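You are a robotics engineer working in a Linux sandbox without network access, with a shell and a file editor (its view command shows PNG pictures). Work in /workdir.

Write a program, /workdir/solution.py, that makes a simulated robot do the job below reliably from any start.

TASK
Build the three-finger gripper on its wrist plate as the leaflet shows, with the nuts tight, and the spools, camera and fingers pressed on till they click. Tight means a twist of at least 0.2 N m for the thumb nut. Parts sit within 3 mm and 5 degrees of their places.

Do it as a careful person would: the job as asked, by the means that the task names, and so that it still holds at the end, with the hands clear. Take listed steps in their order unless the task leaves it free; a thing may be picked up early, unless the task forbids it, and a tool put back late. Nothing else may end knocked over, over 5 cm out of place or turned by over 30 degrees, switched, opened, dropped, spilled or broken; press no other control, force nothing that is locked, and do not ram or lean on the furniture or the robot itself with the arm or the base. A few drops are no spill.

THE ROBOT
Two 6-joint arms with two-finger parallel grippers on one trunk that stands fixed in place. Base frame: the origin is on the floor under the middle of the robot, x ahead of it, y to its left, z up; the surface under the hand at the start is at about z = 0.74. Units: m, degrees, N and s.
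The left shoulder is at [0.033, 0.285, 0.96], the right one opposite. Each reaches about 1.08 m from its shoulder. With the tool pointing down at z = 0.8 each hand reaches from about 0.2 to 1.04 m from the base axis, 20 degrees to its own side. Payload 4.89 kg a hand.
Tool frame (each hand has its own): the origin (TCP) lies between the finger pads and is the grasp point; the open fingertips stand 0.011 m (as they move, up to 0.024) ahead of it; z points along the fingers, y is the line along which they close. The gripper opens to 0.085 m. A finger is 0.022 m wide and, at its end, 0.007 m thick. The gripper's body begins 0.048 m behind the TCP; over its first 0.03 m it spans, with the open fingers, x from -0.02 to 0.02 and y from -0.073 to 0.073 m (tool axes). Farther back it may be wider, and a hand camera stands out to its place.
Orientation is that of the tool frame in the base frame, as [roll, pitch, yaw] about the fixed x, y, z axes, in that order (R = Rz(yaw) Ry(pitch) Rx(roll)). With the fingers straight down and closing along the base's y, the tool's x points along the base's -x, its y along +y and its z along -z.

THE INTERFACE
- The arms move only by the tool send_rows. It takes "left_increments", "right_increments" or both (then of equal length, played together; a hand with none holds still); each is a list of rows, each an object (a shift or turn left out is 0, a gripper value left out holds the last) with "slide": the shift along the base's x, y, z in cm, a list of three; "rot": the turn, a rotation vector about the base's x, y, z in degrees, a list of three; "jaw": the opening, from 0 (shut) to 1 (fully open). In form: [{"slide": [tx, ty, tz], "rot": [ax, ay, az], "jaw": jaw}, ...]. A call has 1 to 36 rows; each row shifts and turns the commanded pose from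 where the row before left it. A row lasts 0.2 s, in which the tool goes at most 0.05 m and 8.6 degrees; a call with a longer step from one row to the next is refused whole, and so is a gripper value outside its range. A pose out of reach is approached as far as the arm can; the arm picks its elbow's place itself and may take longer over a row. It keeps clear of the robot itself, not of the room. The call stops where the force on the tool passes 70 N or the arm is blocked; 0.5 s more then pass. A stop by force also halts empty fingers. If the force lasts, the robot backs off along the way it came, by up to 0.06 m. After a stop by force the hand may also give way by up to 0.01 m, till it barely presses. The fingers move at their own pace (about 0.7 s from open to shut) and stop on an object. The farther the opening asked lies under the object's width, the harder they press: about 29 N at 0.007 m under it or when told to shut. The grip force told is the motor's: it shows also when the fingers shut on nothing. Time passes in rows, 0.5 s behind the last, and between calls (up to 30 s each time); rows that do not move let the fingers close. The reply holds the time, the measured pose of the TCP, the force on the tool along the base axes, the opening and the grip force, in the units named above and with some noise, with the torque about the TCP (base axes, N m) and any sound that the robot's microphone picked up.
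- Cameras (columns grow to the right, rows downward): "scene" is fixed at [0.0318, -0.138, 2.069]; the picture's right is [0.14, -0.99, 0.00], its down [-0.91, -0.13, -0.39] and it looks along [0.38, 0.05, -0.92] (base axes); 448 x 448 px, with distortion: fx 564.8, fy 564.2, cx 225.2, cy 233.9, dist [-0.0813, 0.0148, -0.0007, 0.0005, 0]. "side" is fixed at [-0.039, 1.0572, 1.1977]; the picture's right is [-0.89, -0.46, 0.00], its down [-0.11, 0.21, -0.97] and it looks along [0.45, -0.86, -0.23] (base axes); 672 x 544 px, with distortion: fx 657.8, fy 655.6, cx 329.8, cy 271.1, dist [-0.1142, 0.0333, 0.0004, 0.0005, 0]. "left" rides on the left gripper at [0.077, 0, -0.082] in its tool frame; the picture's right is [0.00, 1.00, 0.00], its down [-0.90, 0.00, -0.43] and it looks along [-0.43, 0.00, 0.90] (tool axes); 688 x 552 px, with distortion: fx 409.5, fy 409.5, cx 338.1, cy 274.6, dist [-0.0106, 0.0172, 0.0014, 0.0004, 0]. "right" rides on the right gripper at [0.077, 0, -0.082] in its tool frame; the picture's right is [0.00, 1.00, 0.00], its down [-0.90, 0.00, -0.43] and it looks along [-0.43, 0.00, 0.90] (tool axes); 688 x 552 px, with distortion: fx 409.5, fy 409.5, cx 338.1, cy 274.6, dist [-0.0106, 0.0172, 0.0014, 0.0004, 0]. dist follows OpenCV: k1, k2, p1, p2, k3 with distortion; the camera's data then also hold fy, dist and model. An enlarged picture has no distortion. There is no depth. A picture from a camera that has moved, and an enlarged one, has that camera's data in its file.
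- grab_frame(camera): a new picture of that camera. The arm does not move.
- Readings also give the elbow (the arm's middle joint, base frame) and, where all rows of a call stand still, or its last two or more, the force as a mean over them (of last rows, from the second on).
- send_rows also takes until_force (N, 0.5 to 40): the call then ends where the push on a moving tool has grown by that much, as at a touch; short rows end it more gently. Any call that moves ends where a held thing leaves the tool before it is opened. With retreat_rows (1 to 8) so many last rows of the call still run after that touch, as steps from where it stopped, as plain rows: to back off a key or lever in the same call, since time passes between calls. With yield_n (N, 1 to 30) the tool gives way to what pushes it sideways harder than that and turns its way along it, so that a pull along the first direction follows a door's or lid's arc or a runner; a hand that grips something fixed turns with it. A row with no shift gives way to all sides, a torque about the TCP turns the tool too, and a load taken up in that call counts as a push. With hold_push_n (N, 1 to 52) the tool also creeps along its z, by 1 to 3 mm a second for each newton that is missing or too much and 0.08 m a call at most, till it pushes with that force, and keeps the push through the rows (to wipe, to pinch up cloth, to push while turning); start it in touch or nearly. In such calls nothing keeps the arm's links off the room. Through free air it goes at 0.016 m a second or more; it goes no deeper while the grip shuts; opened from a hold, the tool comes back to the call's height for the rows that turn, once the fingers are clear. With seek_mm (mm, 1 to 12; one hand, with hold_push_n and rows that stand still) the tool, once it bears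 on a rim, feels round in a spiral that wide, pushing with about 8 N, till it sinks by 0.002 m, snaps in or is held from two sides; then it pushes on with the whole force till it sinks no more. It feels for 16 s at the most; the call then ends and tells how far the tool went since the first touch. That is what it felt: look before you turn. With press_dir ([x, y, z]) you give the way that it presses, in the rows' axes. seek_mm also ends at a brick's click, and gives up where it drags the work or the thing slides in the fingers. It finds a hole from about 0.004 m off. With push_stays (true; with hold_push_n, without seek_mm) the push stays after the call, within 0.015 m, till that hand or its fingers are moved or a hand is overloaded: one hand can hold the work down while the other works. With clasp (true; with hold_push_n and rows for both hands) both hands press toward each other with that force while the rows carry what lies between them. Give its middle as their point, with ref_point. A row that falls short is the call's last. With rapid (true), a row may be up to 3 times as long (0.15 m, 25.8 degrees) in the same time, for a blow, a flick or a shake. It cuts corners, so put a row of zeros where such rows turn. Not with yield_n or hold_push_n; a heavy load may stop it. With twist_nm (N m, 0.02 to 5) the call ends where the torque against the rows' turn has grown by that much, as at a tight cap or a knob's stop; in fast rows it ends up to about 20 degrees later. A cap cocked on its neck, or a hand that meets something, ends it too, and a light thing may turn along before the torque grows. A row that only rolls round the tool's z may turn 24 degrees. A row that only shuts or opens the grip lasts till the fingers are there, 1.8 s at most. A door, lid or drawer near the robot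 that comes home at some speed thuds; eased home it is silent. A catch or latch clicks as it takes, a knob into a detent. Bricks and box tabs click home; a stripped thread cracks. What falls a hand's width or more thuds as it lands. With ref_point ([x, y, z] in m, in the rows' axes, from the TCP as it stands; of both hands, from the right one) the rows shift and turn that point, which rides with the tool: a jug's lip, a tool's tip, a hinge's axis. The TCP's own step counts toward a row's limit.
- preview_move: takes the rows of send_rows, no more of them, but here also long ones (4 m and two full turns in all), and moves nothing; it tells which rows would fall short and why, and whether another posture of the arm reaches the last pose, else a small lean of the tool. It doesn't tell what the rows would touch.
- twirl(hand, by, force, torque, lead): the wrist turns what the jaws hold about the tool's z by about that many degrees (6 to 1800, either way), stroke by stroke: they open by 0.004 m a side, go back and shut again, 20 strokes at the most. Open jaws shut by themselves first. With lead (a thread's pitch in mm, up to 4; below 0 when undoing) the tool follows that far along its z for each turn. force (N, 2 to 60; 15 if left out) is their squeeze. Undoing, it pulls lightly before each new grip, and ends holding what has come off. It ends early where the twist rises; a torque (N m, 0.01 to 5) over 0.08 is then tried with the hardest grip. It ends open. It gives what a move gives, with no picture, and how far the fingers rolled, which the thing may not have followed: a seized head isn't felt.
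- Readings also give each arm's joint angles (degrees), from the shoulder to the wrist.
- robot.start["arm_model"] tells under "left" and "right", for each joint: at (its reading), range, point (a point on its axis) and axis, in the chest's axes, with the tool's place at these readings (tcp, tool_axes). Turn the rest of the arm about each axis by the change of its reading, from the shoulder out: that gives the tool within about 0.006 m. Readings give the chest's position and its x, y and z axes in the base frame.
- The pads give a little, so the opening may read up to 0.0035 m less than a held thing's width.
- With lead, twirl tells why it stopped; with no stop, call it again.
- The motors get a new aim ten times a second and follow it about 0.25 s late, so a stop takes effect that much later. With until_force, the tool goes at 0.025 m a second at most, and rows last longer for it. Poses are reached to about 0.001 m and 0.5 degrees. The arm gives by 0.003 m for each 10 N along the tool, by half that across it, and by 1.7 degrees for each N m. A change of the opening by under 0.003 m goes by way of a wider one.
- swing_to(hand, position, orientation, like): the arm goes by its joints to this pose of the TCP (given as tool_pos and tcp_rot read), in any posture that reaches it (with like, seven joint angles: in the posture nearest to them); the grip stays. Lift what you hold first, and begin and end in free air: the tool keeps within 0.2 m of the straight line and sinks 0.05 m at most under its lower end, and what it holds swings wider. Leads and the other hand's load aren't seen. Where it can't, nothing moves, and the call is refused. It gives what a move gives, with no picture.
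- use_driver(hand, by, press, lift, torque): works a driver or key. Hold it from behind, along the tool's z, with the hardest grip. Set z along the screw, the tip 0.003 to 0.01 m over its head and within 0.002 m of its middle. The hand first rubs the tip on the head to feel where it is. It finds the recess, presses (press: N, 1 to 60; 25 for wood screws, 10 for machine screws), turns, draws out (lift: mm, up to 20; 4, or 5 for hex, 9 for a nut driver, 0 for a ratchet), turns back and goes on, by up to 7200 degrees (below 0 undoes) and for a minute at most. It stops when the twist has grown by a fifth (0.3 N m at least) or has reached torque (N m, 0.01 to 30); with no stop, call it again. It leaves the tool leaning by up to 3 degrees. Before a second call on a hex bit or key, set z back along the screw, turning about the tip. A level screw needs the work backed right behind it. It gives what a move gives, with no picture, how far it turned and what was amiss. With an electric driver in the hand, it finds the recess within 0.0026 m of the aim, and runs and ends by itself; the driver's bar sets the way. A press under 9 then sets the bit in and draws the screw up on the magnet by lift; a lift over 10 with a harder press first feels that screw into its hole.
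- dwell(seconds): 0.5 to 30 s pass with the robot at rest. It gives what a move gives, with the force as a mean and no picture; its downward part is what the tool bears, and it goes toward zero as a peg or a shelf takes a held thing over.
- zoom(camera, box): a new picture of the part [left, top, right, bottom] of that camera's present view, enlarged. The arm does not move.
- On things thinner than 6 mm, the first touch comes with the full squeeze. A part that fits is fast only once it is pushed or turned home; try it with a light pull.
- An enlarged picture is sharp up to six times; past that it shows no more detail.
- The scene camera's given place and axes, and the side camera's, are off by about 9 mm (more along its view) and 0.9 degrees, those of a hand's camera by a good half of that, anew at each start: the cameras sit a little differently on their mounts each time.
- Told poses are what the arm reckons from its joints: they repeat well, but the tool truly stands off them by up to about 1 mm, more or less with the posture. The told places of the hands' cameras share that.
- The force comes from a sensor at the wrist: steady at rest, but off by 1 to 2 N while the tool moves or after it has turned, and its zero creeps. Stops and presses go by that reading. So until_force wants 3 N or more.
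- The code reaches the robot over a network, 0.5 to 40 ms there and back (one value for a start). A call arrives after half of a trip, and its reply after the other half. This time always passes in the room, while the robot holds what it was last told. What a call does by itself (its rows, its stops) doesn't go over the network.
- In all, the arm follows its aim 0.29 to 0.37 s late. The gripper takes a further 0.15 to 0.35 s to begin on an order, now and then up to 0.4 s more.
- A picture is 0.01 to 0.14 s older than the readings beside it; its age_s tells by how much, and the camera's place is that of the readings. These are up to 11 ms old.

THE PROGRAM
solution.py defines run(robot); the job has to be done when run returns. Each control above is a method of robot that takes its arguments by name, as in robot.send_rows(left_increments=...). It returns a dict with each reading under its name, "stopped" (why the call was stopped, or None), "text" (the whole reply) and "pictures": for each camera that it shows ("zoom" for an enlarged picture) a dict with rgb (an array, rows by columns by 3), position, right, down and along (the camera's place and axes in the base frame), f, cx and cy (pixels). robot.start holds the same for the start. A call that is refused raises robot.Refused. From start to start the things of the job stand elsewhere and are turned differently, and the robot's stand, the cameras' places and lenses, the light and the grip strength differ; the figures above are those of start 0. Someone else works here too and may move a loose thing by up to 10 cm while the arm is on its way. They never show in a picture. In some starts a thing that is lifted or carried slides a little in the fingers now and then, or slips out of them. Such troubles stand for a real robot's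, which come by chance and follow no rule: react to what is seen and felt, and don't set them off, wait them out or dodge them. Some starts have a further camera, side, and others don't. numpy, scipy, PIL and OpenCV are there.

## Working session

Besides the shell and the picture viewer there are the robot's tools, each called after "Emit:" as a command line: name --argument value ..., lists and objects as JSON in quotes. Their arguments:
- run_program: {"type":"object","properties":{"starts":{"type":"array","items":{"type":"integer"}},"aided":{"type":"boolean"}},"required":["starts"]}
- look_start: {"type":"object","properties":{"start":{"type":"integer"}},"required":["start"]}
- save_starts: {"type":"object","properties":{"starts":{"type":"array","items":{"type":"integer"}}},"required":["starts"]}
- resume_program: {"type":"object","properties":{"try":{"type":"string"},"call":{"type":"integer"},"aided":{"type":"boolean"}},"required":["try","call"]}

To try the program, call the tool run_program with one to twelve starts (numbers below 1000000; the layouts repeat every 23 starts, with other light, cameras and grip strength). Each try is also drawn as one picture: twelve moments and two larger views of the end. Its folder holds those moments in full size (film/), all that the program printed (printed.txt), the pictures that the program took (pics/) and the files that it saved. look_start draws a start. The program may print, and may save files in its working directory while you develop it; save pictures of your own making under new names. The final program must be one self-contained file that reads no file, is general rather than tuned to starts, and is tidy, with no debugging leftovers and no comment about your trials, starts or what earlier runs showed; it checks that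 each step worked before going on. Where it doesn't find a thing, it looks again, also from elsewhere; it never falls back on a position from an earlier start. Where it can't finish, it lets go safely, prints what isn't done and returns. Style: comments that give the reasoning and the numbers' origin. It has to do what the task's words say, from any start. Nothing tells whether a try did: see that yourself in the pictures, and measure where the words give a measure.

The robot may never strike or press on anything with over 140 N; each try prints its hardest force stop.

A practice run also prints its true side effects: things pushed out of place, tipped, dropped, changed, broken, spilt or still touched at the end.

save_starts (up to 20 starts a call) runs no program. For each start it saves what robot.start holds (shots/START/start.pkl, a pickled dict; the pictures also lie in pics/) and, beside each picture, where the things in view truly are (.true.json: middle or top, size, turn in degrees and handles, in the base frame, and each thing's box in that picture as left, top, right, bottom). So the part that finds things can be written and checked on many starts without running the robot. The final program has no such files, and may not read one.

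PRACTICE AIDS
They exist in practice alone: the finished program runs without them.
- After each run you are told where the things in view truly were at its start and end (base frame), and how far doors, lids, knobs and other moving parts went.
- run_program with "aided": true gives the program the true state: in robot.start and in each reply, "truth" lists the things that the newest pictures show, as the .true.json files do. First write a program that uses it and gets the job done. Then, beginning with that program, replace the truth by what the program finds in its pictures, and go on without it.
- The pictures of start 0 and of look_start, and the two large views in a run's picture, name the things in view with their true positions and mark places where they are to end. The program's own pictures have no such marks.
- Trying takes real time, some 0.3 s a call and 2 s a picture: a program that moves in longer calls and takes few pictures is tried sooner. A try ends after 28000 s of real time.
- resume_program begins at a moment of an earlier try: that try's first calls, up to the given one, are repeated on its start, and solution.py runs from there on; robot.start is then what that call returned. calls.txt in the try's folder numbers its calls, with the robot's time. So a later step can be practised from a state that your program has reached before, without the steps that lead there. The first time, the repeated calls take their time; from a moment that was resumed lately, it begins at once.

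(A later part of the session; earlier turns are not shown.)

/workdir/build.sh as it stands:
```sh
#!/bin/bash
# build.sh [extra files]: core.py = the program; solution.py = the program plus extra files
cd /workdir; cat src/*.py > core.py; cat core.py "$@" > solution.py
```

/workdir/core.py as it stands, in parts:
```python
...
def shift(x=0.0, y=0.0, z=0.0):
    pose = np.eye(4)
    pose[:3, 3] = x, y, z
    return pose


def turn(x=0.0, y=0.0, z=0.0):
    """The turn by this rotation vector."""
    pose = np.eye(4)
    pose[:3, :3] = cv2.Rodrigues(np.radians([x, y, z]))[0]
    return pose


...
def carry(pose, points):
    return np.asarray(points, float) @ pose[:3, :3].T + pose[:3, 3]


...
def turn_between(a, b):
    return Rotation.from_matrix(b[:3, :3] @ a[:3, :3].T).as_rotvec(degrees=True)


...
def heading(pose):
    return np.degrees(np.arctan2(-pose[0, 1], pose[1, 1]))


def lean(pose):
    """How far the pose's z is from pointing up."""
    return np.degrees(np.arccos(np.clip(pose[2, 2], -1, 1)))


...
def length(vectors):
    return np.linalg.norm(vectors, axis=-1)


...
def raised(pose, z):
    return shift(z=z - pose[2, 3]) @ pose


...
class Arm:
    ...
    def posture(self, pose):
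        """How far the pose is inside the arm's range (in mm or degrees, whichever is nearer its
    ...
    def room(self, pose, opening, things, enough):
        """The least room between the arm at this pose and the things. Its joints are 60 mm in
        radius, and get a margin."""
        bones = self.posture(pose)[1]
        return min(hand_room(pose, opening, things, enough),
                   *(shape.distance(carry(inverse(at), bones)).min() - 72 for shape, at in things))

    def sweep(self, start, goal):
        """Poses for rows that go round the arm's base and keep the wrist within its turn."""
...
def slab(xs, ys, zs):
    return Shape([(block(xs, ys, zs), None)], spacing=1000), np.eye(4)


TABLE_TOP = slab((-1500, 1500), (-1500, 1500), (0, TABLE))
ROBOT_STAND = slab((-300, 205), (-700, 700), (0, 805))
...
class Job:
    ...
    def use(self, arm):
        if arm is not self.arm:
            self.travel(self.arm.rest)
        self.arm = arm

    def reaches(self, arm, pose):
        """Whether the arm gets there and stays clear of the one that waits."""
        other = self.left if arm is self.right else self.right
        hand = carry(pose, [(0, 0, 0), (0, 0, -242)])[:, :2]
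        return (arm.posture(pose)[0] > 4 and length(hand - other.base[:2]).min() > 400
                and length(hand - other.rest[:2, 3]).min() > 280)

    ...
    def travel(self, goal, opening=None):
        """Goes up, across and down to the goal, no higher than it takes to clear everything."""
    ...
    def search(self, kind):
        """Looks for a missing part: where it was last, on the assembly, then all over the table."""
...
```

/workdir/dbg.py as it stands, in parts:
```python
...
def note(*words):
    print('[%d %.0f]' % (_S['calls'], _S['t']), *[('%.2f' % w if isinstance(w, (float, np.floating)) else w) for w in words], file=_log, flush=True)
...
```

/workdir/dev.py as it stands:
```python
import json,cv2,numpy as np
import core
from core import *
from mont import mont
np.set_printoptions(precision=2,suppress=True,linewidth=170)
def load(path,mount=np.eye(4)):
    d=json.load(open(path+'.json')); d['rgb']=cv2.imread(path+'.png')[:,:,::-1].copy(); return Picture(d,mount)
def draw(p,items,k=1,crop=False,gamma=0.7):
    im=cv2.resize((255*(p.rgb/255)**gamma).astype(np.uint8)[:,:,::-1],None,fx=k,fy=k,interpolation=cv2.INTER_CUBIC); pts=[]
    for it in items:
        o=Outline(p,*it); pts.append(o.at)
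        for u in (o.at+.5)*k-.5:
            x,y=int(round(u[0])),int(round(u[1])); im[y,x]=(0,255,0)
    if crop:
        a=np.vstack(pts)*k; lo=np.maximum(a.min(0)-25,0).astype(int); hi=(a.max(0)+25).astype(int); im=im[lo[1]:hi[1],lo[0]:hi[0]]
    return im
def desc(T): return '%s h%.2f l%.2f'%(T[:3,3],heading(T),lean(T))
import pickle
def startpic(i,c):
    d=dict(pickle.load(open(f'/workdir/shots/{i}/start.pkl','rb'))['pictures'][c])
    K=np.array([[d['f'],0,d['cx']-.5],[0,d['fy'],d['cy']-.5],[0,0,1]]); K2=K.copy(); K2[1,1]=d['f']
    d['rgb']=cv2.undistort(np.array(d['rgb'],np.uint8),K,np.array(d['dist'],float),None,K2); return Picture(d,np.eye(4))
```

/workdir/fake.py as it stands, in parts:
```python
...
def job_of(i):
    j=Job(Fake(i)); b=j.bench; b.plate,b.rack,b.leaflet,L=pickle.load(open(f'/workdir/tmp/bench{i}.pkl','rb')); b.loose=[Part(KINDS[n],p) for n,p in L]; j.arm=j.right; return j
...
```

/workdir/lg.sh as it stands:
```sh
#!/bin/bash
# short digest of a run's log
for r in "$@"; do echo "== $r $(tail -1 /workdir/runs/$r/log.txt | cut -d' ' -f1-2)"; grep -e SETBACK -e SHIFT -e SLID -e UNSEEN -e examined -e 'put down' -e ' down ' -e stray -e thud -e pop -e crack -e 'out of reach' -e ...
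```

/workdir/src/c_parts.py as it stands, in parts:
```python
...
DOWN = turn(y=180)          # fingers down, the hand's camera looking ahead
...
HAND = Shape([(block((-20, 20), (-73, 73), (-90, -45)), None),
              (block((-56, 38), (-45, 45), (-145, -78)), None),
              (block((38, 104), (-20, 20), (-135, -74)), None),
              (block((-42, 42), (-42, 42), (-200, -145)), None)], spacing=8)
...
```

```bash
cd /workdir && sed -n 331,600p src/h_job.py
```

```text
            pose = shift(*spot[:2]) @ turn(z=yaw) @ rest
            if gap([(kind.shape, pose)], things, 8) >= 8:
                tool = shift(z=2) @ pose @ grip
                options.append((merit + self.ease(arm, tool, arm.opening + 8, things), pose))
        pose = ranked(options)[0][1]
        if pose is None:
            raise Setback("there is no room to put it down")
        return pose

    # Handling -------------------------------------------------------------------------------------

    def take(self, part, grip, width, lift):
        arm, bench, kind = self.arm, self.bench, part.kind
        tool = part.pose @ grip
        self.last_seen = part.middle
        self.tried.append(tool)
        opening = widest(tool, width, bench.obstacles(part))
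        top = max(carry(part.pose, kind.shape.corners)[:, 2].max(), TABLE + SERVO.height - 3)
        fingertips = min(carry(pose, PAD.corners)[:, 2].min() for _, pose in jaw_bodies(tool, width))
        out = way_out(tool)
        back = shift(*out * (top + 13 - fingertips) / out[2])
        self.travel(back @ tool, opening)

        # It may have been moved meanwhile, so it is looked at once more.
        picture = arm.picture(part.middle, 2.2 * kind.shape.radius + 110)
        seen = bench.notice(picture, arm.wood)
        same = [other for other in bench.supply(kind) if other.is_at(part.pose, 6, 8)]
        if not same:
            show(picture, [other.body for other in seen])
            raise Setback("it is not where it was seen")
        bench.loose.remove(same[0])
        pose = same[0].pose
        if not part.standing:
            pose, support = fit([picture], kind.shape, pose, [1.5, 1.5, 0, 0, 0, 2], 0,
                                bench.obstacles(), reaches=(2.5, 1.5, 0.8, 0.5))
            note("  stray support", support)
            if support < 0.25:
                raise Setback("it is not where it was seen")
        note("  at hover: off", (pose - part.pose)[:3, 3], "open", opening - width, "" if same[0] in seen else "UNSEEN")
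        show(picture, [(kind.shape, pose)])
        tool = pose @ grip
        try:
            arm.move(shift(*-8 * out) @ back @ tool)
            if arm.move(tool, 5, until_force=6) and not near(arm.pose, tool, 1.5, 2):
                raise Setback("the fingers met something on their way down")
            arm.open_to(width - 8)          # 7 mm under its width gives the full squeeze
            if abs(arm.opening - width) > 2.5:
                raise Setback("the fingers did not close on it")
        except Setback:
            arm.open_to(opening)
            arm.move(back @ tool)
            raise
        self.held = Part(kind, inverse(arm.pose) @ pose)
        # A part that has fallen may be wedged in.
        if lift and not part.standing and arm.move(back @ arm.pose, 5, until_force=12):
            self.let_go()
            raise Setback("it is stuck")

    def let_go(self):
        """Opens the jaws and draws them off the part."""
        arm, part = self.arm, Part(self.held.kind, self.arm.pose @ self.held.pose)
        self.held, self.last_seen = None, part.middle
        if arm.asked < arm.opening - 2:
            arm.open_to(widest(arm.pose, arm.opening, self.bench.obstacles()))
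        out = way_out(arm.pose)
        tips = carry(arm.pose, [(x, 0, tip_ahead(arm.opening)) for x in (-11, 11)])
        way = (carry(part.pose, part.kind.shape.corners) @ out).max() - (tips @ out).min() + 13
        arm.move(shift(*way * out) @ arm.pose, 20)

    def put_down(self):
        """Puts the held part on the table. Returns it as it was left."""
        arm, kind, shape = self.arm, self.held.kind, self.held.kind.shape
        for _ in range(4):
            pose = self.plan_rest()
            note("  put down at", pose[:3, 3], "lean", lean(pose), "tilt", lean(pose @ inverse(self.held.pose) @ DOWN))
            tool = pose @ inverse(self.held.pose)
            self.tried += 5 * [tool]
            self.travel(shift(z=55) @ tool)
            picture = arm.picture(carry(pose, shape.middle) + 25 * UP, 2.2 * shape.radius + 150)
            self.gauge(picture)
            show(picture, [(shape, arm.pose @ self.held.pose)])
            picture.jaws.append((shape, arm.pose @ self.held.pose))
            self.bench.notice(picture, arm.wood)
            tool, things = pose @ inverse(self.held.pose), self.bench.obstacles()
            if min(gap([(shape, pose)], things), hand_room(tool, arm.opening + 5, things, 3)) >= 2:
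                arm.move(shift(z=50) @ tool)
                arm.lower([(42, 5), (18, 1)], 4)
                note("  down", (arm.pose - tool)[:3, 3], turn_between(tool, arm.pose))
                if arm.pose[2, 3] < tool[2, 3] + 8:
                    self.let_go()
                    return Part(kind, pose)
        raise Setback("it could not be put down")

    # Fitting --------------------------------------------------------------------------------------

    def clicked(self):
        """Whether a catch has snapped, and has not popped open again."""
        return self.arm.heard.rfind("snap") > self.arm.heard.rfind("pop")

    def press(self, seat):
        """Lowers the held part into its seat. Returns whether it went as far as it should, which
        for a nut is to the start of the thread."""
        arm, kind, home = self.arm, self.held.kind, seat @ inverse(self.held.pose)
        forced = kind.joint in ("catch", "friction")

        def height():
            return arm.pose[2, 3] - home[2, 3] - THREAD * (kind.joint == "thread")

        arm.heard = ""
        arm.lower([(8, 1), (kind.sinks - 13, 5), (14, 1)], 7 if forced else 4)
        note("  touch", (arm.pose - home)[:3, 3], turn_between(home, arm.pose))
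        if height() > 2 and not self.clicked():
            arm.follow([arm.pose] * 3, hold_push_n=10, seek_mm=3)
            note("  seek", (arm.pose - home)[:3, 3], turn_between(home, arm.pose))
        if forced and not self.clicked():
            # No harder than this: from about 20 N on, the part would slide up between the pads.
            arm.lower([(height() + 7, 0.7)], 13)
            note("  push", (arm.pose - home)[:3, 3], turn_between(home, arm.pose))
        if kind.joint == "catch":
            # Where no click was heard, a light pull tells whether it has caught.
            return self.clicked() or height() < 2 and arm.move(shift(z=4) @ arm.pose, 0.5,
                                                               until_force=4)
        return height() < 2

    def tighten(self, seat):
        """Runs the held nut down its thread. Returns whether it took the twist that is asked for."""
        arm, grip = self.arm, self.held.kind.grips[0][0]
        # The hand has to turn about the stud itself, also where the nut has slid between the pads.
        nut = shift(*seat[:2, 3], (arm.pose @ self.held.pose)[2, 3]) @ turn(z=heading(arm.pose))
        if not near(arm.pose, nut @ grip, 1.6, 1.5):
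            arm.open_to(arm.opening + 8)
            arm.move(nut @ grip, 2)
        self.held.pose = inverse(grip)
        # The nut has six and a half turns to go, and a call makes about three.
        for _ in range(6):
            why = arm.call("twirl", hand=arm.name, by=1800, lead=PITCH, torque=1.5 * TIGHT)
            arm.asked = arm.opening
            note("  twirl", (arm.pose - nut @ grip)[:3, 3])
            # A weak grip slips first; the twist at which it did is told.
            slipped = re.search(r"about ([\d.]+) N m", why)
            if "rose to the torque" in why or slipped and float(slipped[1]) >= 1.1 * TIGHT:
                return True
        return False

    def line_up(self, step, spin):
        """Brings the held part to just above its seat, and returns the seat as it is seen."""
        arm, bench, held = self.arm, self.bench, self.held
        shape, (_, host, target) = held.kind.shape, STEPS[step]
        home = bench.seat(step) @ spin @ inverse(held.pose)
        self.tried.append(home)
        self.travel(shift(z=held.kind.sinks + 13) @ home)
        # One picture shows both the part and what takes it, so the camera's errors cancel.
        low = carry(arm.pose @ held.pose, (0, 0, min(shape.height, 60) / 2 - 8))
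        picture = arm.picture(low, 360 if shape is PALM else 2.2 * min(shape.radius, 40) + 70)
        if not self.gauge(picture):
            show(picture, [(shape, arm.pose @ held.pose)])
            raise Setback("it does not sit between the fingers as it should")
        carrier, known = (WRIST, bench.plate) if host is None else bench.fitted[host].body
        cover = [body for body in bench.assembly() if body[1] is not known]
        cover.append((shape, arm.pose @ held.pose))
        seen, support = fit([picture], carrier, known, [0.7, 0.7, 0, 0, 0, 0.3], 0, cover)
        note("  host", (seen - known)[:3, 3], support)
        show(picture, [cover[-1], (carrier, seen, cover)])
        seat = (seen if support > 0.5 else known) @ target @ spin
        home = seat @ inverse(held.pose)
        if arm.room(home, arm.opening + 3, bench.obstacles(), 1) < 0:
            raise Setback("it has slid too far between the fingers")
        arm.move(shift(z=held.kind.sinks + 3) @ home)
        return seat

    def insert(self, step, spin, begun):
        for attempt in range(3):
            seat = self.bench.seat(step) if begun and not attempt else self.line_up(step, spin)
            if self.press(seat):
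                self.fast = self.held.kind.joint != "thread" or self.tighten(seat)
                self.let_go()
                return
        raise Setback("it does not go into its place")

    def choose(self, parts, seat):
        """Picks an arm, a part and a plan. One that has fallen may lie in the way, so it comes
        first; and changing arms takes time."""
        for choice in ([part for part in parts if not part.standing], parts):
            pairs = list(itertools.product((self.right, self.left), choice))
            for plans in ((self.plan_fit(*pair, seat) for pair in pairs),
                          (self.plan_shift(*pair) for pair in pairs)):
                options = ranked((merit + 3 * (arm is self.arm), arm, part, *plan)
                                 for (merit, *plan), (arm, part) in zip(plans, pairs))
                if options and options[0][0] > -np.inf:
                    return options[0][1:]
        raise Setback("the fingers cannot get at it" if parts else "it is nowhere to be seen")

    def advance(self, kind, step):
        """Fits a part of that kind or, where none can be fitted as it lies, puts one ready."""
        bench, seat = self.bench, self.bench.seat(step)
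        if bench.lacks(kind):
            self.search(kind)
        arm, part, grip, width, spin = self.choose(bench.supply(kind), seat)
        note(kind.name, arm.name, part.pose[:3, 3], "merit", "width", width, "yaw", heading(part.pose @ grip), "tilt", lean(part.pose @ grip @ DOWN), "SHIFT" * (spin is None))
        begun = spin is not None and part.is_at(raised(seat, part.pose[2, 3]))
        self.use(arm)
        self.take(part, grip, width, lift=not begun)
        if spin is None:
            bench.add(self.put_down())
        else:
            self.insert(step, spin, begun)

    def step(self, step):
        """Does one of the leaflet's steps, and sees that it is done."""
        bench, kind = self.bench, KINDS[STEPS[step][0]]
        seat = bench.seat(step)
        self.fast, self.tried = kind.joint == "weight", []
        for _ in range(10):
            try:
                if self.held:
                    self.put_down()
                self.advance(kind, step)
            except Setback as why:
                print(f"{kind.name}: {why}")
                note("  SETBACK", why, self.arm.pose[:3, 3])
                if isinstance(why, Dropped) and self.held:
                    self.let_go()
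            if not self.held and length((self.last_seen - seat[:3, 3])[:2]) < 25:
                part = self.sight(kind, seat)
                if part and self.fast and part.is_at(seat):
                    bench.fitted[step] = Part(kind, seat)
                    return
                if part:
                    bench.add(part)
        raise Setback(f"the {kind.name} could not be fitted")

    def build(self):
        for step in range(len(STEPS)):
            if step not in self.bench.fitted:
                self.step(step)

    def withdraw(self):
        if self.held:
            self.put_down()
        self.travel(self.arm.rest)


def run(robot):
    job = Job(robot)
    try:
        job.prepare()
        job.build()
    except Setback as why:
        print("Stopped:", why)
    job.withdraw()
    missing = [name for step, (name, _, _) in enumerate(STEPS) if step not in job.bench.fitted]
    print("Not fitted: " + ", ".join(missing) if missing else "The gripper is built.")
```

```bash
cd /workdir && ls runs/013_start4 runs/013_start4/film | head -60; cat runs/013_start4/printed.txt | head -20; cut -c1-220 runs/013_start4/log.txt | sed -e 's/  */ /g' | head -90
```

```text
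runs/013_start4:
calls.txt
film
film.png
log.txt
meta.pkl
ov_032_001.jpg
ov_032_002.jpg
ov_032_003.jpg
ov_032_004.jpg
ov_032_005.jpg
ov_032_006.jpg
ov_034_007.jpg
ov_041_008.jpg
ov_045_009.jpg
ov_049_010.jpg
ov_053_011.jpg
ov_057_012.jpg
ov_061_013.jpg
ov_065_014.jpg
ov_069_015.jpg
ov_073_016.jpg
pics
printed.txt
solution.py
state_032.pkl

runs/013_start4/film:
00_0s.png
01_13s.png
02_26s.png
03_40s.png
04_53s.png
05_70s.png
06_77s.png
07_92s.png
08_106s.png
09_120s.png
10_134s.png
11_145s.png
servo: it slipped out of the fingers
servo: the arm fell short
servo: the arm fell short
servo: the arm fell short
servo: the arm fell short
servo: the arm fell short
servo: the arm fell short
servo: the arm fell short
servo: the arm fell short
servo: the arm fell short
Stopped: the servo could not be fitted
Not fitted: servo, servo, servo, spool, spool, spool, pillar, pillar, pillar, palm plate, thumb nut, thumb nut, thumb nut, camera, thumb, finger, finger, finger tip, finger tip, finger tip
[11 22] calibrated left [ 3.75 -0.62 -8.75 -0.3 -0.11 0.14 1.44 4.29 0.15 -0.01 0.02 0.14] 0.86
[11 22] error [ 0. 0. -0.15]
[24 46] calibrated right [ -3.91 -1.73 -11.04 -0.25 0.19 0.04 -1.33 -7.01 0.67 -0.04 -0.03 -0.19] 0.79
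[24 46] error [-0.64 0.28 -0.67]
[32 59] found 20 clutter [array([ 40., 530.]), array([ 140., -590.])]
[32 59] servo right [ 265.71 -223.13 740. ] merit width 20 yaw -5.72 tilt 0.00 
[34 70] at hover: off [0.63 0.05 0. ] open 11 
[38 77] > send_rows ['stopped in row 7 (right hand): the held thing left the tool; the commanded pose is now the measured one']
[38 77] SETBACK it slipped out of the fingers [ 322.33 -182.7 875.98]
[42 85] > send_rows ["right hand out of reach, approached as far as the arm can: row 7 (row 7: the arm would meet the robot's body; short by 0.028 m and 0.0 degrees)"]
[43 86] > send_rows ["right hand out of reach, approached as far as the arm can: row 1 (row 1: the arm would meet the robot's body; short by 0.029 m and 0.0 degrees)"]
[43 86] SETBACK the arm fell short [ 192.06 -255.56 921.14]
[46 92] > send_rows ["right hand out of reach, approached as far as the arm can: row 7 (row 7: the arm would meet the robot's body; short by 0.028 m and 0.0 degrees)"]
[47 93] > send_rows ["right hand out of reach, approached as far as the arm can: row 1 (row 1: the arm would meet the robot's body; short by 0.029 m and 0.0 degrees)"]
[47 93] SETBACK the arm fell short [ 191.91 -256.08 920.59]
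[50 99] > send_rows ["right hand out of reach, approached as far as the arm can: row 7 (row 7: the arm would meet the robot's body; short by 0.027 m and 0.0 degrees)"]
[51 100] > send_rows ["right hand out of reach, approached as far as the arm can: row 1 (row 1: the arm would meet the robot's body; short by 0.028 m and 0.0 degrees)"]
[51 100] SETBACK the arm fell short [ 192.04 -254.9 919.5 ]
[54 106] > send_rows ["right hand out of reach, approached as far as the arm can: row 7 (row 7: the arm would meet the robot's body; short by 0.028 m and 0.0 degrees)"]
[55 107] > send_rows ["right hand out of reach, approached as far as the arm can: row 1 (row 1: the arm would meet the robot's body; short by 0.028 m and 0.0 degrees)"]
[55 107] SETBACK the arm fell short [ 191.2 -255.76 919.65]
[58 113] > send_rows ["right hand out of reach, approached as far as the arm can: row 7 (row 7: the arm would meet the robot's body; short by 0.029 m and 0.0 degrees)"]
[59 114] > send_rows ["right hand out of reach, approached as far as the arm can: row 1 (row 1: the arm would meet the robot's body; short by 0.028 m and 0.0 degrees)"]
[59 114] SETBACK the arm fell short [ 191.58 -255.18 920.37]
[62 120] > send_rows ["right hand out of reach, approached as far as the arm can: row 7 (row 7: the arm would meet the robot's body; short by 0.028 m and 0.0 degrees)"]
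[63 121] > send_rows ["right hand out of reach, approached as far as the arm can: row 1 (row 1: the arm would meet the robot's body; short by 0.028 m and 0.0 degrees)"]
[63 121] SETBACK the arm fell short [ 192.05 -255.36 920.22]
[66 127] > send_rows ["right hand out of reach, approached as far as the arm can: row 7 (row 7: the arm would meet the robot's body; short by 0.029 m and 0.0 degrees)"]
[67 128] > send_rows ["right hand out of reach, approached as far as the arm can: row 1 (row 1: the arm would meet the robot's body; short by 0.028 m and 0.0 degrees)"]
[67 128] SETBACK the arm fell short [ 191.95 -254.92 920.64]
[70 133] > send_rows ["right hand out of reach, approached as far as the arm can: row 7 (row 7: the arm would meet the robot's body; short by 0.029 m and 0.0 degrees)"]
[71 134] > send_rows ["right hand out of reach, approached as far as the arm can: row 1 (row 1: the arm would meet the robot's body; short by 0.029 m and 0.0 degrees)"]
[71 134] SETBACK the arm fell short [ 192.32 -255.24 921.25]
[74 140] > send_rows ["right hand out of reach, approached as far as the arm can: row 7 (row 7: the arm would meet the robot's body; short by 0.028 m and 0.0 degrees)"]
[75 141] > send_rows ["right hand out of reach, approached as far as the arm can: row 1 (row 1: the arm would meet the robot's body; short by 0.029 m and 0.0 degrees)"]
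[75 141] SETBACK the arm fell short [ 191.86 -255.13 920.49]
```

View /workdir/runs/013_start4/film.png

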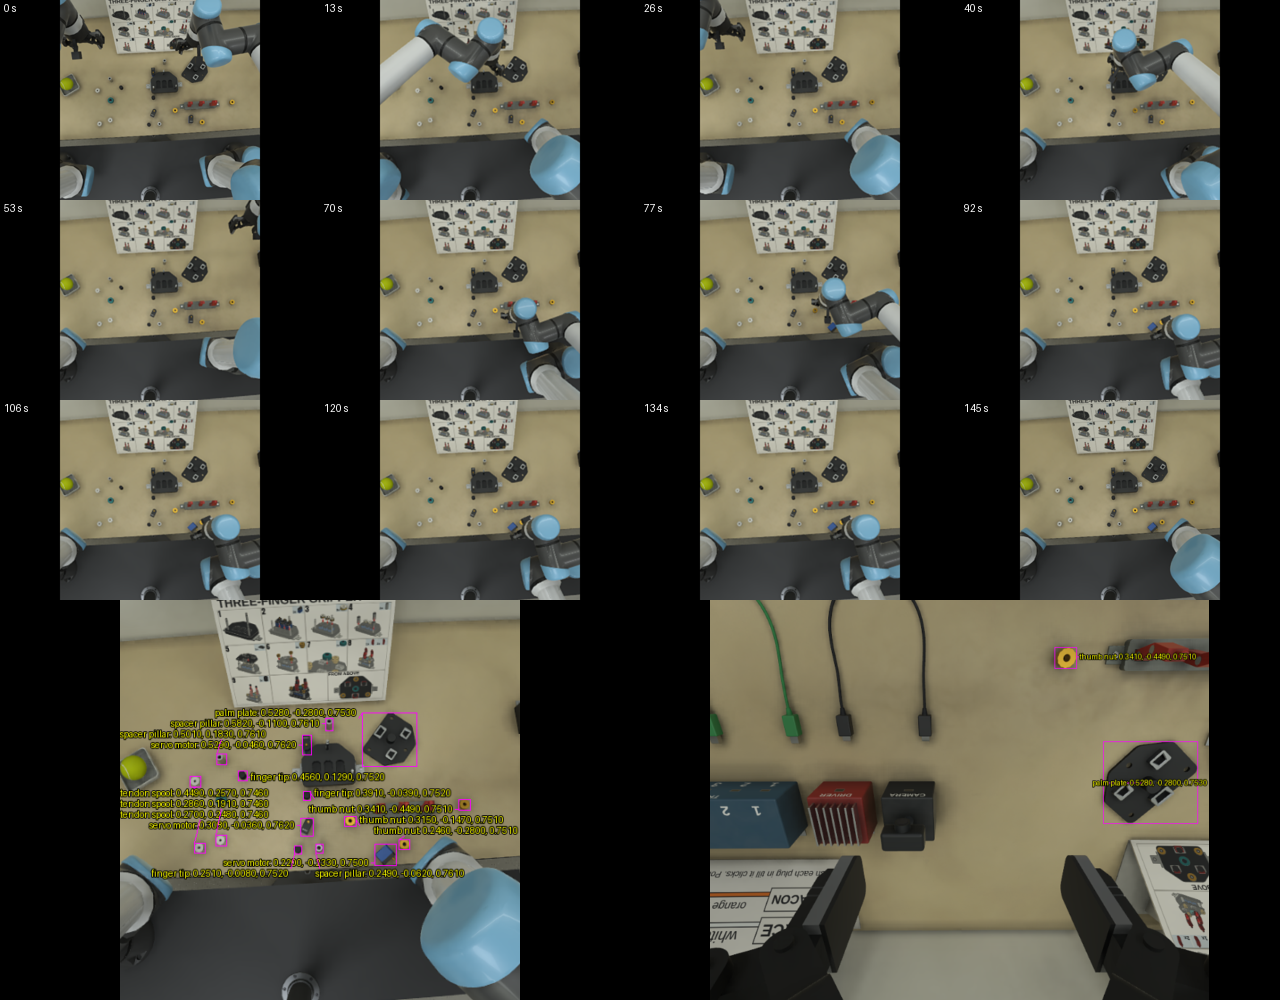

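```bash
cd /workdir && N=12 ./lg.sh 013_start1 013_start3 013_start6 013_start7 013_start8 013_start10 013_start13; cat tab.py; cat x_drops.py; cat fake.py
```

```text
== 013_start1 [309 1071]
[63 126] in hand [ 1.94 -0.43 1.01 0.05 -0.66 -0.05] [ 0.02 -0.03 3.91 -0.09 0.39 0.15] [0.71 0.97] SLID
[172 481] SETBACK it slipped out of the fingers [ 544.22 -237.58 885.2 ]
[181 498] examined thumb nut [ 596.53 -409.14 752. ] 1.80 [ 594.79 -408.14 740. ] 0.00
[195 704] thumb nut right [ 287.73 -385.98 740. ] merit width 25.50 yaw -15.00 tilt 10.00 SHIFT
[200 714] put down at [ 367.03 -583.74 740. ] lean 0.00 tilt 10.01
[204 724] down [ 0.15 0.38 -0.19] [0.12 0.27 0.02]
== 013_start3 [297 1209]
[171 505] SETBACK it is not where it was seen [ 497.91 -544.86 818.07]
[179 522] examined thumb nut [ 451.15 -514.27 752. ] 1.60 [ 450.1 -513.79 739.14] 0.72
[291 1197] in hand [-0.31 0.48 -0.28 0.62 0.11 0. ] [-1.77 0.43 1.27 0.54 4.48 0. ] [0.93 0.95] SLID
== 013_start6 [284 1048]
[252 986] in hand [ 0.06 -0.18 -0.15 -0.25 0.05 0. ] [ 1.04 -0.15 -1.23 -0.22 -2.17 0. ] [0.96 0.97] SLID
== 013_start7 [351 1148]
[99 178] in hand [ 1.15 -1.03 1.13 -0.05 -0.11 0. ] [ 0.22 -1.03 2.51 0.02 0.14 0. ] [0.79 0.81] SLID
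[122 219] SETBACK it slipped out of the fingers [597.66 -42.14 877.88]
[131 236] examined pillar [649.61 75.71 752. ] 1.27 [668.18 80.9 749. ] 90.00
[131 236] pillar right [668.18 80.9 749. ] merit width 18 yaw 17.64 tilt 40.00 SHIFT
[133 248] stray support 0.87
[133 248] at hover: off [-0.61 -0.1 0. ] open 11 UNSEEN
[137 256] put down at [571.14 60.35 740. ] lean 0.00 tilt 49.97
[139 260] in hand [-0.58 0. 0.9 0.15 -0.07 0. ] [-1.55 -0. 2.06 0.19 -0.44 0. ] [0.72 0.76] SLID
[141 266] down [-0.54 0.12 -2.32] [ 0.21 -0.33 0.31]
[215 739] SETBACK it slipped out of the fingers [ 465.93 -381.1 879.35]
[224 755] examined thumb nut [ 435.97 -464.61 752. ] 1.48 [ 437.71 -466.15 762.92] 178.54
[224 755] thumb nut right [ 437.71 -466.15 762.92] merit width 25.50 yaw -36.18 tilt 61.46 SHIFT
== 013_start8 [310 1212]
[56 115] servo right [534.68 142.63 740. ] merit width 20 yaw 154.66 tilt 50.00 SHIFT
[61 126] put down at [507.27 214.1 740. ] lean 0.00 tilt 49.73
[63 134] in hand [-0.21 -0.24 0.91 -0.02 0.25 0.13] [-0.48 -0.23 2.32 -0.04 2.24 0.11] [0.89 0.97] SLID
[65 140] down [-0.12 0.14 -0.02] [0.23 0.09 0.1 ]
[195 785] thumb nut right [ 768.73 -339.1 740. ] merit width 25.50 yaw 30.00 tilt 20.00 SHIFT
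[200 797] put down at [ 647.27 -380.9 740. ] lean 0.00 tilt 19.96
[204 806] down [0.29 0.31 0.62] [-0.05 -0.06 -0.35]
[290 1171] in hand [-0.33 0.42 -0.24 0.24 0.03 0. ] [ 0.75 0.4 -1.37 0.24 -2.41 0. ] [1. 1.] SLID
[32 60] found 21 clutter [array([  5., 490.]), array([ 130., -590.])]
== 013_start10 [305 1068]
[128 241] pillar right [ 661.95 -190.93 740. ] merit width 18 yaw -0.00 tilt 0.00 SHIFT
[133 259] put down at [606.88 -39.97 740. ] lean 0.00 tilt 0.03
[137 268] down [0.72 0.37 0.13] [-0.21 0.11 0.02]
[281 1014] finger tip right [ 542.67 -263.36 740. ] merit width 19 yaw -0.00 tilt 30.00 SHIFT
[286 1033] put down at [ 466.88 -214.97 740. ] lean 0.00 tilt 30.02
[290 1043] down [ 0.04 -0.24 -0.33] [-0.04 -0.22 -0.06]
== 013_start13 [305 1112]
[167 469] thumb nut right [ 290.96 -452.15 740. ] merit width 25.50 yaw -45.00 tilt 10.00 SHIFT
[172 491] put down at [ 367.53 -534.69 740. ] lean 0.00 tilt 9.95
[176 499] down [-0.54 0.66 0.03] [-0.13 -0.14 -0.01]
[192 735] thumb nut right [ 439.45 -192.21 740. ] merit width 25.50 yaw -0.00 tilt 10.00 SHIFT
[197 753] put down at [ 542.53 -359.69 740. ] lean 0.00 tilt 9.93
[201 762] down [ 0.8 -0.23 -0.11] [-0.29 0.03 0.05]
import sys,re
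for r in sys.argv[1:]:
    row=''
    for l in open(f'/workdir/runs/{r}/log.txt'):
        l=re.sub(r' +',' ',l.strip()).replace('[ ','[').replace(' ]',']'); t=l.split('] ',1)[-1]; v=re.findall(r'\[([^\]]*)\]',t)
        f=lambda s,idx: ' '.join('%.1f'%float(s.split()[i]) for i in idx)
        if ' merit ' in t: print(row); row=l.split()[0]+' '+t.split(' [')[0].replace('right','R').replace('left','L')
        elif t.startswith('in hand'): row+=' | firm '+f(v[0],(0,1,2,4))+' slid '+f(v[1],(0,2,4))+' s '+v[2]
        elif t.startswith('host'): row+=' h '+t.split()[-1]
        elif t.split()[0] in('touch','seek','push'): row+=' | %s '%t[:2]+f(v[0],(2,))
        elif t.startswith('seen'): row+=' | seen '+f(v[0],(2,))+' '+t.split()[-1]
        elif 'snap' in t: row+=' SNAP'
    print(row)

def _run(robot):
    job = Job(robot); job.prepare(); bench = job.bench
    rng = np.random.default_rng(int(bench.plate[0, 3])); done = []
    names = ["servo", "spool", "pillar", "thumb nut", "finger tip", "finger", "camera", "thumb"] + ["servo", "spool", "pillar", "thumb nut", "finger tip", "finger"] + ["spool", "thumb nut", "finger tip", "servo", "pillar", "palm plate"]
    for name in names:
        kind = KINDS[name]
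        try:
            o = [(*job.plan_fit(job.right, p, p.pose), p) for p in bench.supply(kind) if p.standing]
            if not o or ranked(o)[0][0] == -np.inf: continue
            m, grip, width, _, part = ranked(o)[0]
            job.use(job.right); arm = job.arm
            job.take(part, grip, width)
            spot = job.plan_rest()[:3, 3]
            tilt = rng.uniform(0, 85) * (kind.shape is not PALM)
            if kind.shape in (SPOOL, CAMERA): tilt = rng.uniform(70, 89)
            goal = shift(*spot) @ shift(z=70) @ turn(z=arm.bearing(spot)) @ turn(y=-tilt) @ DOWN
            goal = raised(goal, job.clear_height(goal, 50))
            job.travel(goal); job.held = None
            arm.open_to(width + 15)
            for picture in job.views(spot, 260, 480):
                tones = Tones(picture, job.arm.wood, bench.obstacles(), kind.side_tone)
                show(picture, [], search=(kind.name, spot, job.arm.wood), known=bench.obstacles())
                sp = [s for s in tones.spots(kind.side_tone, 12, 40) if s[1] < 1.5 * kind.shape.radius and all(length(s[0] - d) > 30 for d in done)]
                note(name, "tilt", tilt, "spots", [(s[0].round(), round(s[2])) for s in sp])
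                if sp:
                    at = min(sp, key=lambda s: length(s[0] - spot))[0]; done.append(at)
                    job.examine(kind, at)
                    bench.loose.append(Part(KINDS["servo"], shift(at[0], at[1], TABLE - 8) @ turn(x=2)))
                    break
        except Setback as why:
            note("SETBACK", why); job.held = None
    job.withdraw()
"""Offline checks of the planners with a robot that does nothing."""
from dev import *
import time
class Fake:
    class Refused(Exception): pass
    def __init__(s,i): s.start=pickle.load(open(f'/workdir/shots/{i}/start.pkl','rb'))
def job_of(i):
    j=Job(Fake(i)); b=j.bench; b.plate,b.rack,b.leaflet,L=pickle.load(open(f'/workdir/tmp/bench{i}.pkl','rb')); b.loose=[Part(KINDS[n],p) for n,p in L]; j.arm=j.right; return j
if __name__=='__main__':
    j=job_of(12); b=j.bench
    for name,k in KINDS.items():
        for att in [turn(y=90),turn(y=180)] if k.round else [turn(y=90),turn(x=90),turn(x=-80),turn(x=160)] if k.shape is not PALM else [turn(x=30),turn(y=30)]:
            p=Part(k,grounded(k.shape,shift(520,-560)@turn(z=40)@att)); t=time.time()
            m,g,w=j.plan_shift(j.right,p)
            if g is None: print(name,lean(att),'none'); continue
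            j.held=Part(k,inverse(g)); j.right.reply=dict(j.right.reply,right_grip_width=w/1000); t1=time.time(); r=j.plan_rest()
            tl=lambda T: lean(T@DOWN)*np.sign(T[2,0])
            print(name,'lean %.0f merit %.1f w %.0f take %.0f leave %.0f -> lean %.0f'%(lean(att),m,w,tl(p.pose@g),tl(r@g),lean(r)),'tip',carry(g,(0,0,tip_ahead(w))).round(1),r[:2,3].round(),'%.1f %.1fs'%(t1-t,time.time()-t1))
```

```bash
cd /workdir && cat > x_reach.py <<'EOF'

def experiment(job):
    rng = np.random.default_rng(1); out = []; robot = job.robot._r
    job.travel(job.right.rest)
    t0 = time.time()
    while len(out) < 1800:
        arm = job.right if rng.random() < 0.8 else job.left
        near_body = rng.random() < 0.75
        p = [rng.uniform(130, 380) if near_body else rng.uniform(250, 900), arm.side * rng.uniform(-200, 680), rng.choice([755, 790, 830, 890, 1000, 1050]) + rng.uniform(0, 20)]
        tilt = 0 if (rng.random() < 0.45 or p[2] > 950) else rng.uniform(-62, 62)
        pose = shift(*p) @ turn(z=rng.uniform(-180, 180)) @ turn(y=tilt) @ DOWN
        if arm.posture(pose)[0] < -15 or arm.room(pose, 30, [TABLE_TOP], 1) < 0: continue
        other = job.left if arm is job.right else job.right
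        hand = carry(pose, [(0, 0, 0), (0, 0, -242)])[:, :2]
        if length(hand - other.base[:2]).min() < 380 or length(hand - other.rest[:2, 3]).min() < 260: continue
        way = arm.sweep(arm.pose, raised(pose, max(pose[2, 3], 900)))
        poses = [arm.pose] + way[::-1][::3][::-1] + [pose]
        rows = [{"slide": ((b[:3, 3] - a[:3, 3]) / 10).tolist(), "rot": turn_between(a, b).round(6).tolist()} for a, b in zip(poses, poses[1:])]
        try: r = robot.preview_move(**{arm.name + "_increments": rows})
        except robot.Refused as e: r = {"text": "REFUSED %s" % e}
        if len(out) < 3: note({k: v for k, v in r.items() if k != 'pictures'})
        out.append((arm.name, pose, len(rows), r["text"]))
        if len(out) % 100 == 0: pickle.dump(out, open('reach.pkl', 'wb'))
EOF
./build.sh dbg.py x_reach.py && echo 013_start4/state_032.pkl > resume.txt && sed -n 28,36p runs/013_start4/calls.txt | cut -c1-150
```

```text
28 53.0 s zoom
29 55.6 s send_rows
30 55.7 s zoom
31 59.1 s send_rows
32 59.1 s zoom
33 70.4 s send_rows
34 70.4 s zoom
35 71.4 s send_rows
36 73.4 s send_rows
```

Emit:
resume_program --try "013_start4" --call 32

```text
start 4: the program ran to its end; ended at 79 s after 1801 calls; force stops 0; side effects: none; picture: runs/014_start4/film.png
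truly, at the start (base frame, m): servo motor middle [0.266, -0.224, 0.762], turned -96.0 degrees; spacer pillar middle [0.582, -0.11, 0.761], turned 113.0 degrees; servo motor middle [0.308, -0.036, 0.762], turned -119.0 degrees; spacer pillar middle [0.249, -0.062, 0.761], turned -130.0 degrees; servo motor middle [0.529, -0.046, 0.762], turned 89.0 degrees; spacer pillar middle [0.501, 0.183, 0.761], turned 4.0 degrees; palm plate middle [0.528, -0.28, 0.753], turned 141.0 degrees; finger tip middle [0.456, 0.129, 0.752], turned -180.0 degrees; finger tip middle [0.391, -0.039, 0.752], turned -71.0 degrees; finger tip middle [0.251, -0.008, 0.752], turned -176.0 degrees; tendon spool middle [0.449, 0.257, 0.746], turned 168.0 degrees; tendon spool middle [0.27, 0.248, 0.746], turned -89.0 degrees; tendon spool middle [0.286, 0.191, 0.746], turned 40.0 degrees; thumb nut middle [0.246, -0.28, 0.751], turned 31.0 degrees; thumb nut middle [0.341, -0.449, 0.751], turned 14.0 degrees; thumb nut middle [0.315, -0.147, 0.751], turned -148.0 degrees
truly, at the end (base frame, m): servo motor middle [0.266, -0.224, 0.762], turned -96.0 degrees; spacer pillar middle [0.582, -0.11, 0.761], turned 113.0 degrees; servo motor middle [0.308, -0.036, 0.762], turned -119.0 degrees; spacer pillar middle [0.249, -0.062, 0.761], turned -130.0 degrees; servo motor middle [0.529, -0.046, 0.762], turned 89.0 degrees; spacer pillar middle [0.501, 0.183, 0.761], turned 4.0 degrees; palm plate middle [0.528, -0.28, 0.753], turned 141.0 degrees; finger tip middle [0.456, 0.129, 0.752], turned -180.0 degrees; finger tip middle [0.391, -0.039, 0.752], turned -71.0 degrees; finger tip middle [0.251, -0.008, 0.752], turned -176.0 degrees; tendon spool middle [0.449, 0.257, 0.746], turned 168.0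 degrees; tendon spool middle [0.27, 0.248, 0.746], turned -89.0 degrees; tendon spool middle [0.286, 0.191, 0.746], turned 40.0 degrees; thumb nut middle [0.246, -0.28, 0.751], turned 31.0 degrees; thumb nut middle [0.341, -0.449, 0.751], turned 14.0 degrees; thumb nut middle [0.315, -0.147, 0.751], turned -148.0 degrees
```

```bash
cd /workdir; cut -c1-700 runs/014_start4/log.txt | head -5; cat > tr.py <<'EOF'
from fake import *
import re, collections
D=pickle.load(open('runs/014_start4/reach.pkl','rb'))
c=collections.Counter()
for n,p,k,t in D:
    c[re.sub(r'[\d.]+','#',t)[:230]]+=1
for t,n in c.most_common(14): print(n,t)
j=job_of(0); print(j.right.base,j.left.base)
EOF
python3 tr.py
```

```text
[33 63] {'stopped': None, 'text': 'every row is in reach', 'every row is in reach': ''}
[33 63] {'stopped': None, 'text': 'every row is in reach', 'every row is in reach': ''}
[33 63] {'stopped': None, 'text': "right hand would fall short: row 10, 11 (row 10: the arm would meet the robot's body; short by 0.025 m and 6.0 degrees; no clear posture reaches the last pose from here)", 'right hand would fall short': "row 10, 11 (row 10: the arm would meet the robot's body; short by 0.025 m and 6.0 degrees; no clear posture reaches the last pose from here)"}
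1617 every row is in reach
21 right hand would fall short: row # (row #: the arm would meet the robot's body; short by # m and # degrees; no clear posture reaches the last pose from here)
17 right hand would fall short: row # (row #: the arm would meet the robot's body; short by # m and # degrees; no clear posture reaches the last pose from here; it does with the tool turned by [-#, #, #] degrees about the base axes)
14 right hand would fall short: row #, # (row #: joint # at its end (# is at the shoulder); short by # m and # degrees; another posture of the arm reaches the last pose)
11 right hand would fall short: row # (row #: the arm would meet the robot's body; short by # m and # degrees; no clear posture reaches the last pose from here; it does with the tool turned by [-#, #, -#] degrees about the base axes)
11 right hand would fall short: row # (row #: the arm would meet the robot's body; short by # m and # degrees; no clear posture reaches the last pose from here; it does with the tool turned by [-#, -#, #] degrees about the base axes)
9 right hand would fall short: row # (row #: the arm would meet the robot's body; short by # m and # degrees; no clear posture reaches the last pose from here; it does with the tool turned by [#, #, #] degrees about the base axes)
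8 right hand would fall short: row #, # (row #: the arm would meet the robot's body; short by # m and # degrees; no clear posture reaches the last pose from here; it does with the tool turned by [-#, -#, #] degrees about the base ax
7 right hand would fall short: row #, #, # (row #: the arm would meet the robot's body; short by # m and # degrees; no clear posture reaches the last pose from here)
5 right hand would fall short: row # (row #: the arm would meet the robot's body; short by # m and # degrees; no clear posture reaches the last pose from here; it does with the tool turned by [#, -#, #] degrees about the base axes)
5 right hand would fall short: row #, # (row #: the arm would meet the robot's body; short by # m and # degrees; no clear posture reaches the last pose from here; it does with the tool turned by [-#, #, #] degrees about the base axe
5 right hand would fall short: row #, # (row #: joint # at its end (# is at the shoulder); short by # m and # degrees; no clear posture reaches the last pose from here; it does with the tool turned by [#, -#, #] degrees about the ba
4 right hand would fall short: row #, # (row #: the arm would meet the robot's body; short by # m and # degrees; no clear posture reaches the last pose from here; it does with the tool turned by [#, #, #] degrees about the base axes
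3 right hand would fall short: row #, # (row #: the arm would meet the robot's body; short by # m and # degrees; no clear posture reaches the last pose from here)
[  60.  -419.9  960. ] [ 60.  420.1 960. ]
```

```bash
cd /workdir && cat > tr.py <<'EOF'
from fake import *
import re, collections
import matplotlib; matplotlib.use('Agg')
import matplotlib.pyplot as plt
D=pickle.load(open('runs/014_start4/reach.pkl','rb'))
j=job_of(0); R=[]
for n,p,k,t in D:
    a=getattr(j,n)
    why='ok' if 'every row' in t else 'body' if 'body' in t else re.search(r': row \d+: |\(row \d+: (.*?)[;(]',t)[1]
    stand=a.room(p,30,[ROBOT_STAND],60)
    col=slab((0,1),(0,1),(0,1))
    hand=np.vstack([carry(p,HAND.points),carry(p,[(0,0,10)])])
    r=length(hand[:,:2]-a.base[:2]).min()
    R.append((why,j.reaches(a,p),a.posture(p)[0],stand,r,p[0,3],p[1,3]*a.side,p[2,3],lean(p@DOWN),length(hand[:,:2]).min(),hand[:,0].min()))
print(collections.Counter((r[0],bool(r[1] and r[3]>1)) for r in R))
for r,d in zip(R,D):
    if r[0]!='ok' and r[1] and r[3]>1: print(r[0],np.array(r[2:]).round(), 'head %.0f'%heading(d[1]), d[2], re.search(r'row [\d, ]+',d[3])[0], re.search(r'short by \S+',d[3])[0])
EOF
python3 tr.py 2>&1 | cut -c1-170 | head -70
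```

```text
Traceback (most recent call last):
  File "/workdir/tr.py", line 3, in <module>
    import matplotlib; matplotlib.use('Agg')
    ^^^^^^^^^^^^^^^^^
ModuleNotFoundError: No module named 'matplotlib'
```

```bash
cd /workdir && sed -i '/matplotlib/d' tr.py && python3 tr.py 2>&1 | sed -e 's/  */ /g' | cut -c1-170 | head -70
```

```text
Counter({('ok', True): 1405, ('ok', False): 212, ('body', False): 115, ('body', True): 34, ('joint 6 at its end ', False): 33, ('joint 3 at its end ', False): 1})
body [ 9. 51. 151. 309. 481. 794. 0. 475. 207.] head -25 4 row 4 short by 0.019
body [ 12. 20. 136. 246. 304. 847. 46. 385. 181.] head -104 8 row 6, 7, 8 short by 0.005
body [ 12. 33. 203. 367. 447. 833. 58. 384. 238.] head 61 6 row 5, 6 short by 0.038
body [ 4. 60. 213. 360. 322. 792. 19. 411. 270.] head -122 7 row 7 short by 0.032
body [ 12. 60. 217. 301. 164. 893. 47. 183. 125.] head -177 11 row 10, 11 short by 0.053
body [ 16. 59. 164. 232. 612. 907. 53. 580. 45.] head 17 4 row 3, 4 short by 0.048
body [ 16. 38. 183. 295. 313. 803. 0. 326. 209.] head -46 5 row 5 short by 0.009
body [ 8. 16. 144. 251. 579. 806. 0. 525. 177.] head -60 4 row 4 short by 0.019
body [ 12. 50. 161. 289. 443. 838. 0. 471. 216.] head 119 6 row 6 short by 0.005
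body [ 15. 18. 165. 308. 332. 810. 57. 420. 224.] head 82 7 row 6, 7 short by 0.04
body [ 36. 60. 145. 185. 631. 893. 60. 569. -10.] head -179 11 row 8, 9, 10, 11 short by 0.016
body [ 11. 35. 192. 321. 464. 790. 1. 455. 245.] head -68 4 row 4 short by 0.017
body [ 25. 2. 118. 238. 380. 809. 28. 390. 178.] head 59 5 row 4, 5 short by 0.009
body [ 15. 60. 127. 132. 624. 896. 0. 537. 57.] head -106 6 row 5, 6 short by 0.003
body [ 13. 60. 193. 328. 230. 893. 28. 326. 214.] head -130 8 row 8 short by 0.009
body [ 5. 60. 139. 267. 445. 902. 0. 443. 183.] head 48 4 row 3, 4 short by 0.005
body [ 9. 60. 21. 142. 393. 897. 46. 397. 77.] head -75 6 row 4, 5, 6 short by 0.06
body [ 8. 15. 107. 209. 271. 843. 0. 268. 121.] head 44 6 row 6 short by 0.018
body [ 44. 60. 78. 191. 433. 902. 30. 402. 137.] head -20 4 row 3, 4 short by 0.009
body [ 15. 60. 115. 238. 319. 898. 40. 364. 167.] head -85 7 row 5, 6, 7 short by 0.006
body [ 8. 7. 152. 142. 213. 835. 0. 155. 66.] head 81 7 row 7 short by 0.016
body [ 11. 8. 120. 133. 632. 836. 0. 540. 59.] head -66 5 row 5 short by 0.013
body [ 11. 25. 210. 286. 563. 772. 0. 560. 216.] head 154 10 row 10 short by 0.017
body [ 19. 60. 136. 265. 379. 901. 24. 429. 193.] head 101 7 row 6, 7 short by 0.03
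body [ 7. 60. 118. 160. 235. 898. 0. 211. 60.] head 29 7 row 6, 7 short by 0.019
body [ 5. 50. 183. 327. 448. 807. 8. 482. 221.] head -39 4 row 4 short by 0.025
body [ 18. 11. 164. 244. 266. 830. 0. 290. 170.] head 85 6 row 6 short by 0.004
body [ 8. 33. 182. 287. 558. 769. 0. 551. 181.] head 10 3 row 3 short by 0.025
body [ 5. 60. 187. 367. 287. 846. 23. 383. 236.] head 36 5 row 5 short by 0.023
body [ 7. 4. 152. 206. 590. 832. 0. 553. 130.] head 72 4 row 4 short by 0.017
body [ 12. 15. 125. 243. 379. 841. 14. 363. 171.] head -109 6 row 6 short by 0.014
body [ 7. 56. 118. 283. 401. 832. 0. 409. 177.] head 9 4 row 4 short by 0.02
body [ 5. 33. 143. 267. 371. 838. 0. 383. 193.] head 61 4 row 4 short by 0.021
body [ 6. 19. 163. 187. 163. 848. 17. 196. 114.] head 92 7 row 7 short by 0.019
```

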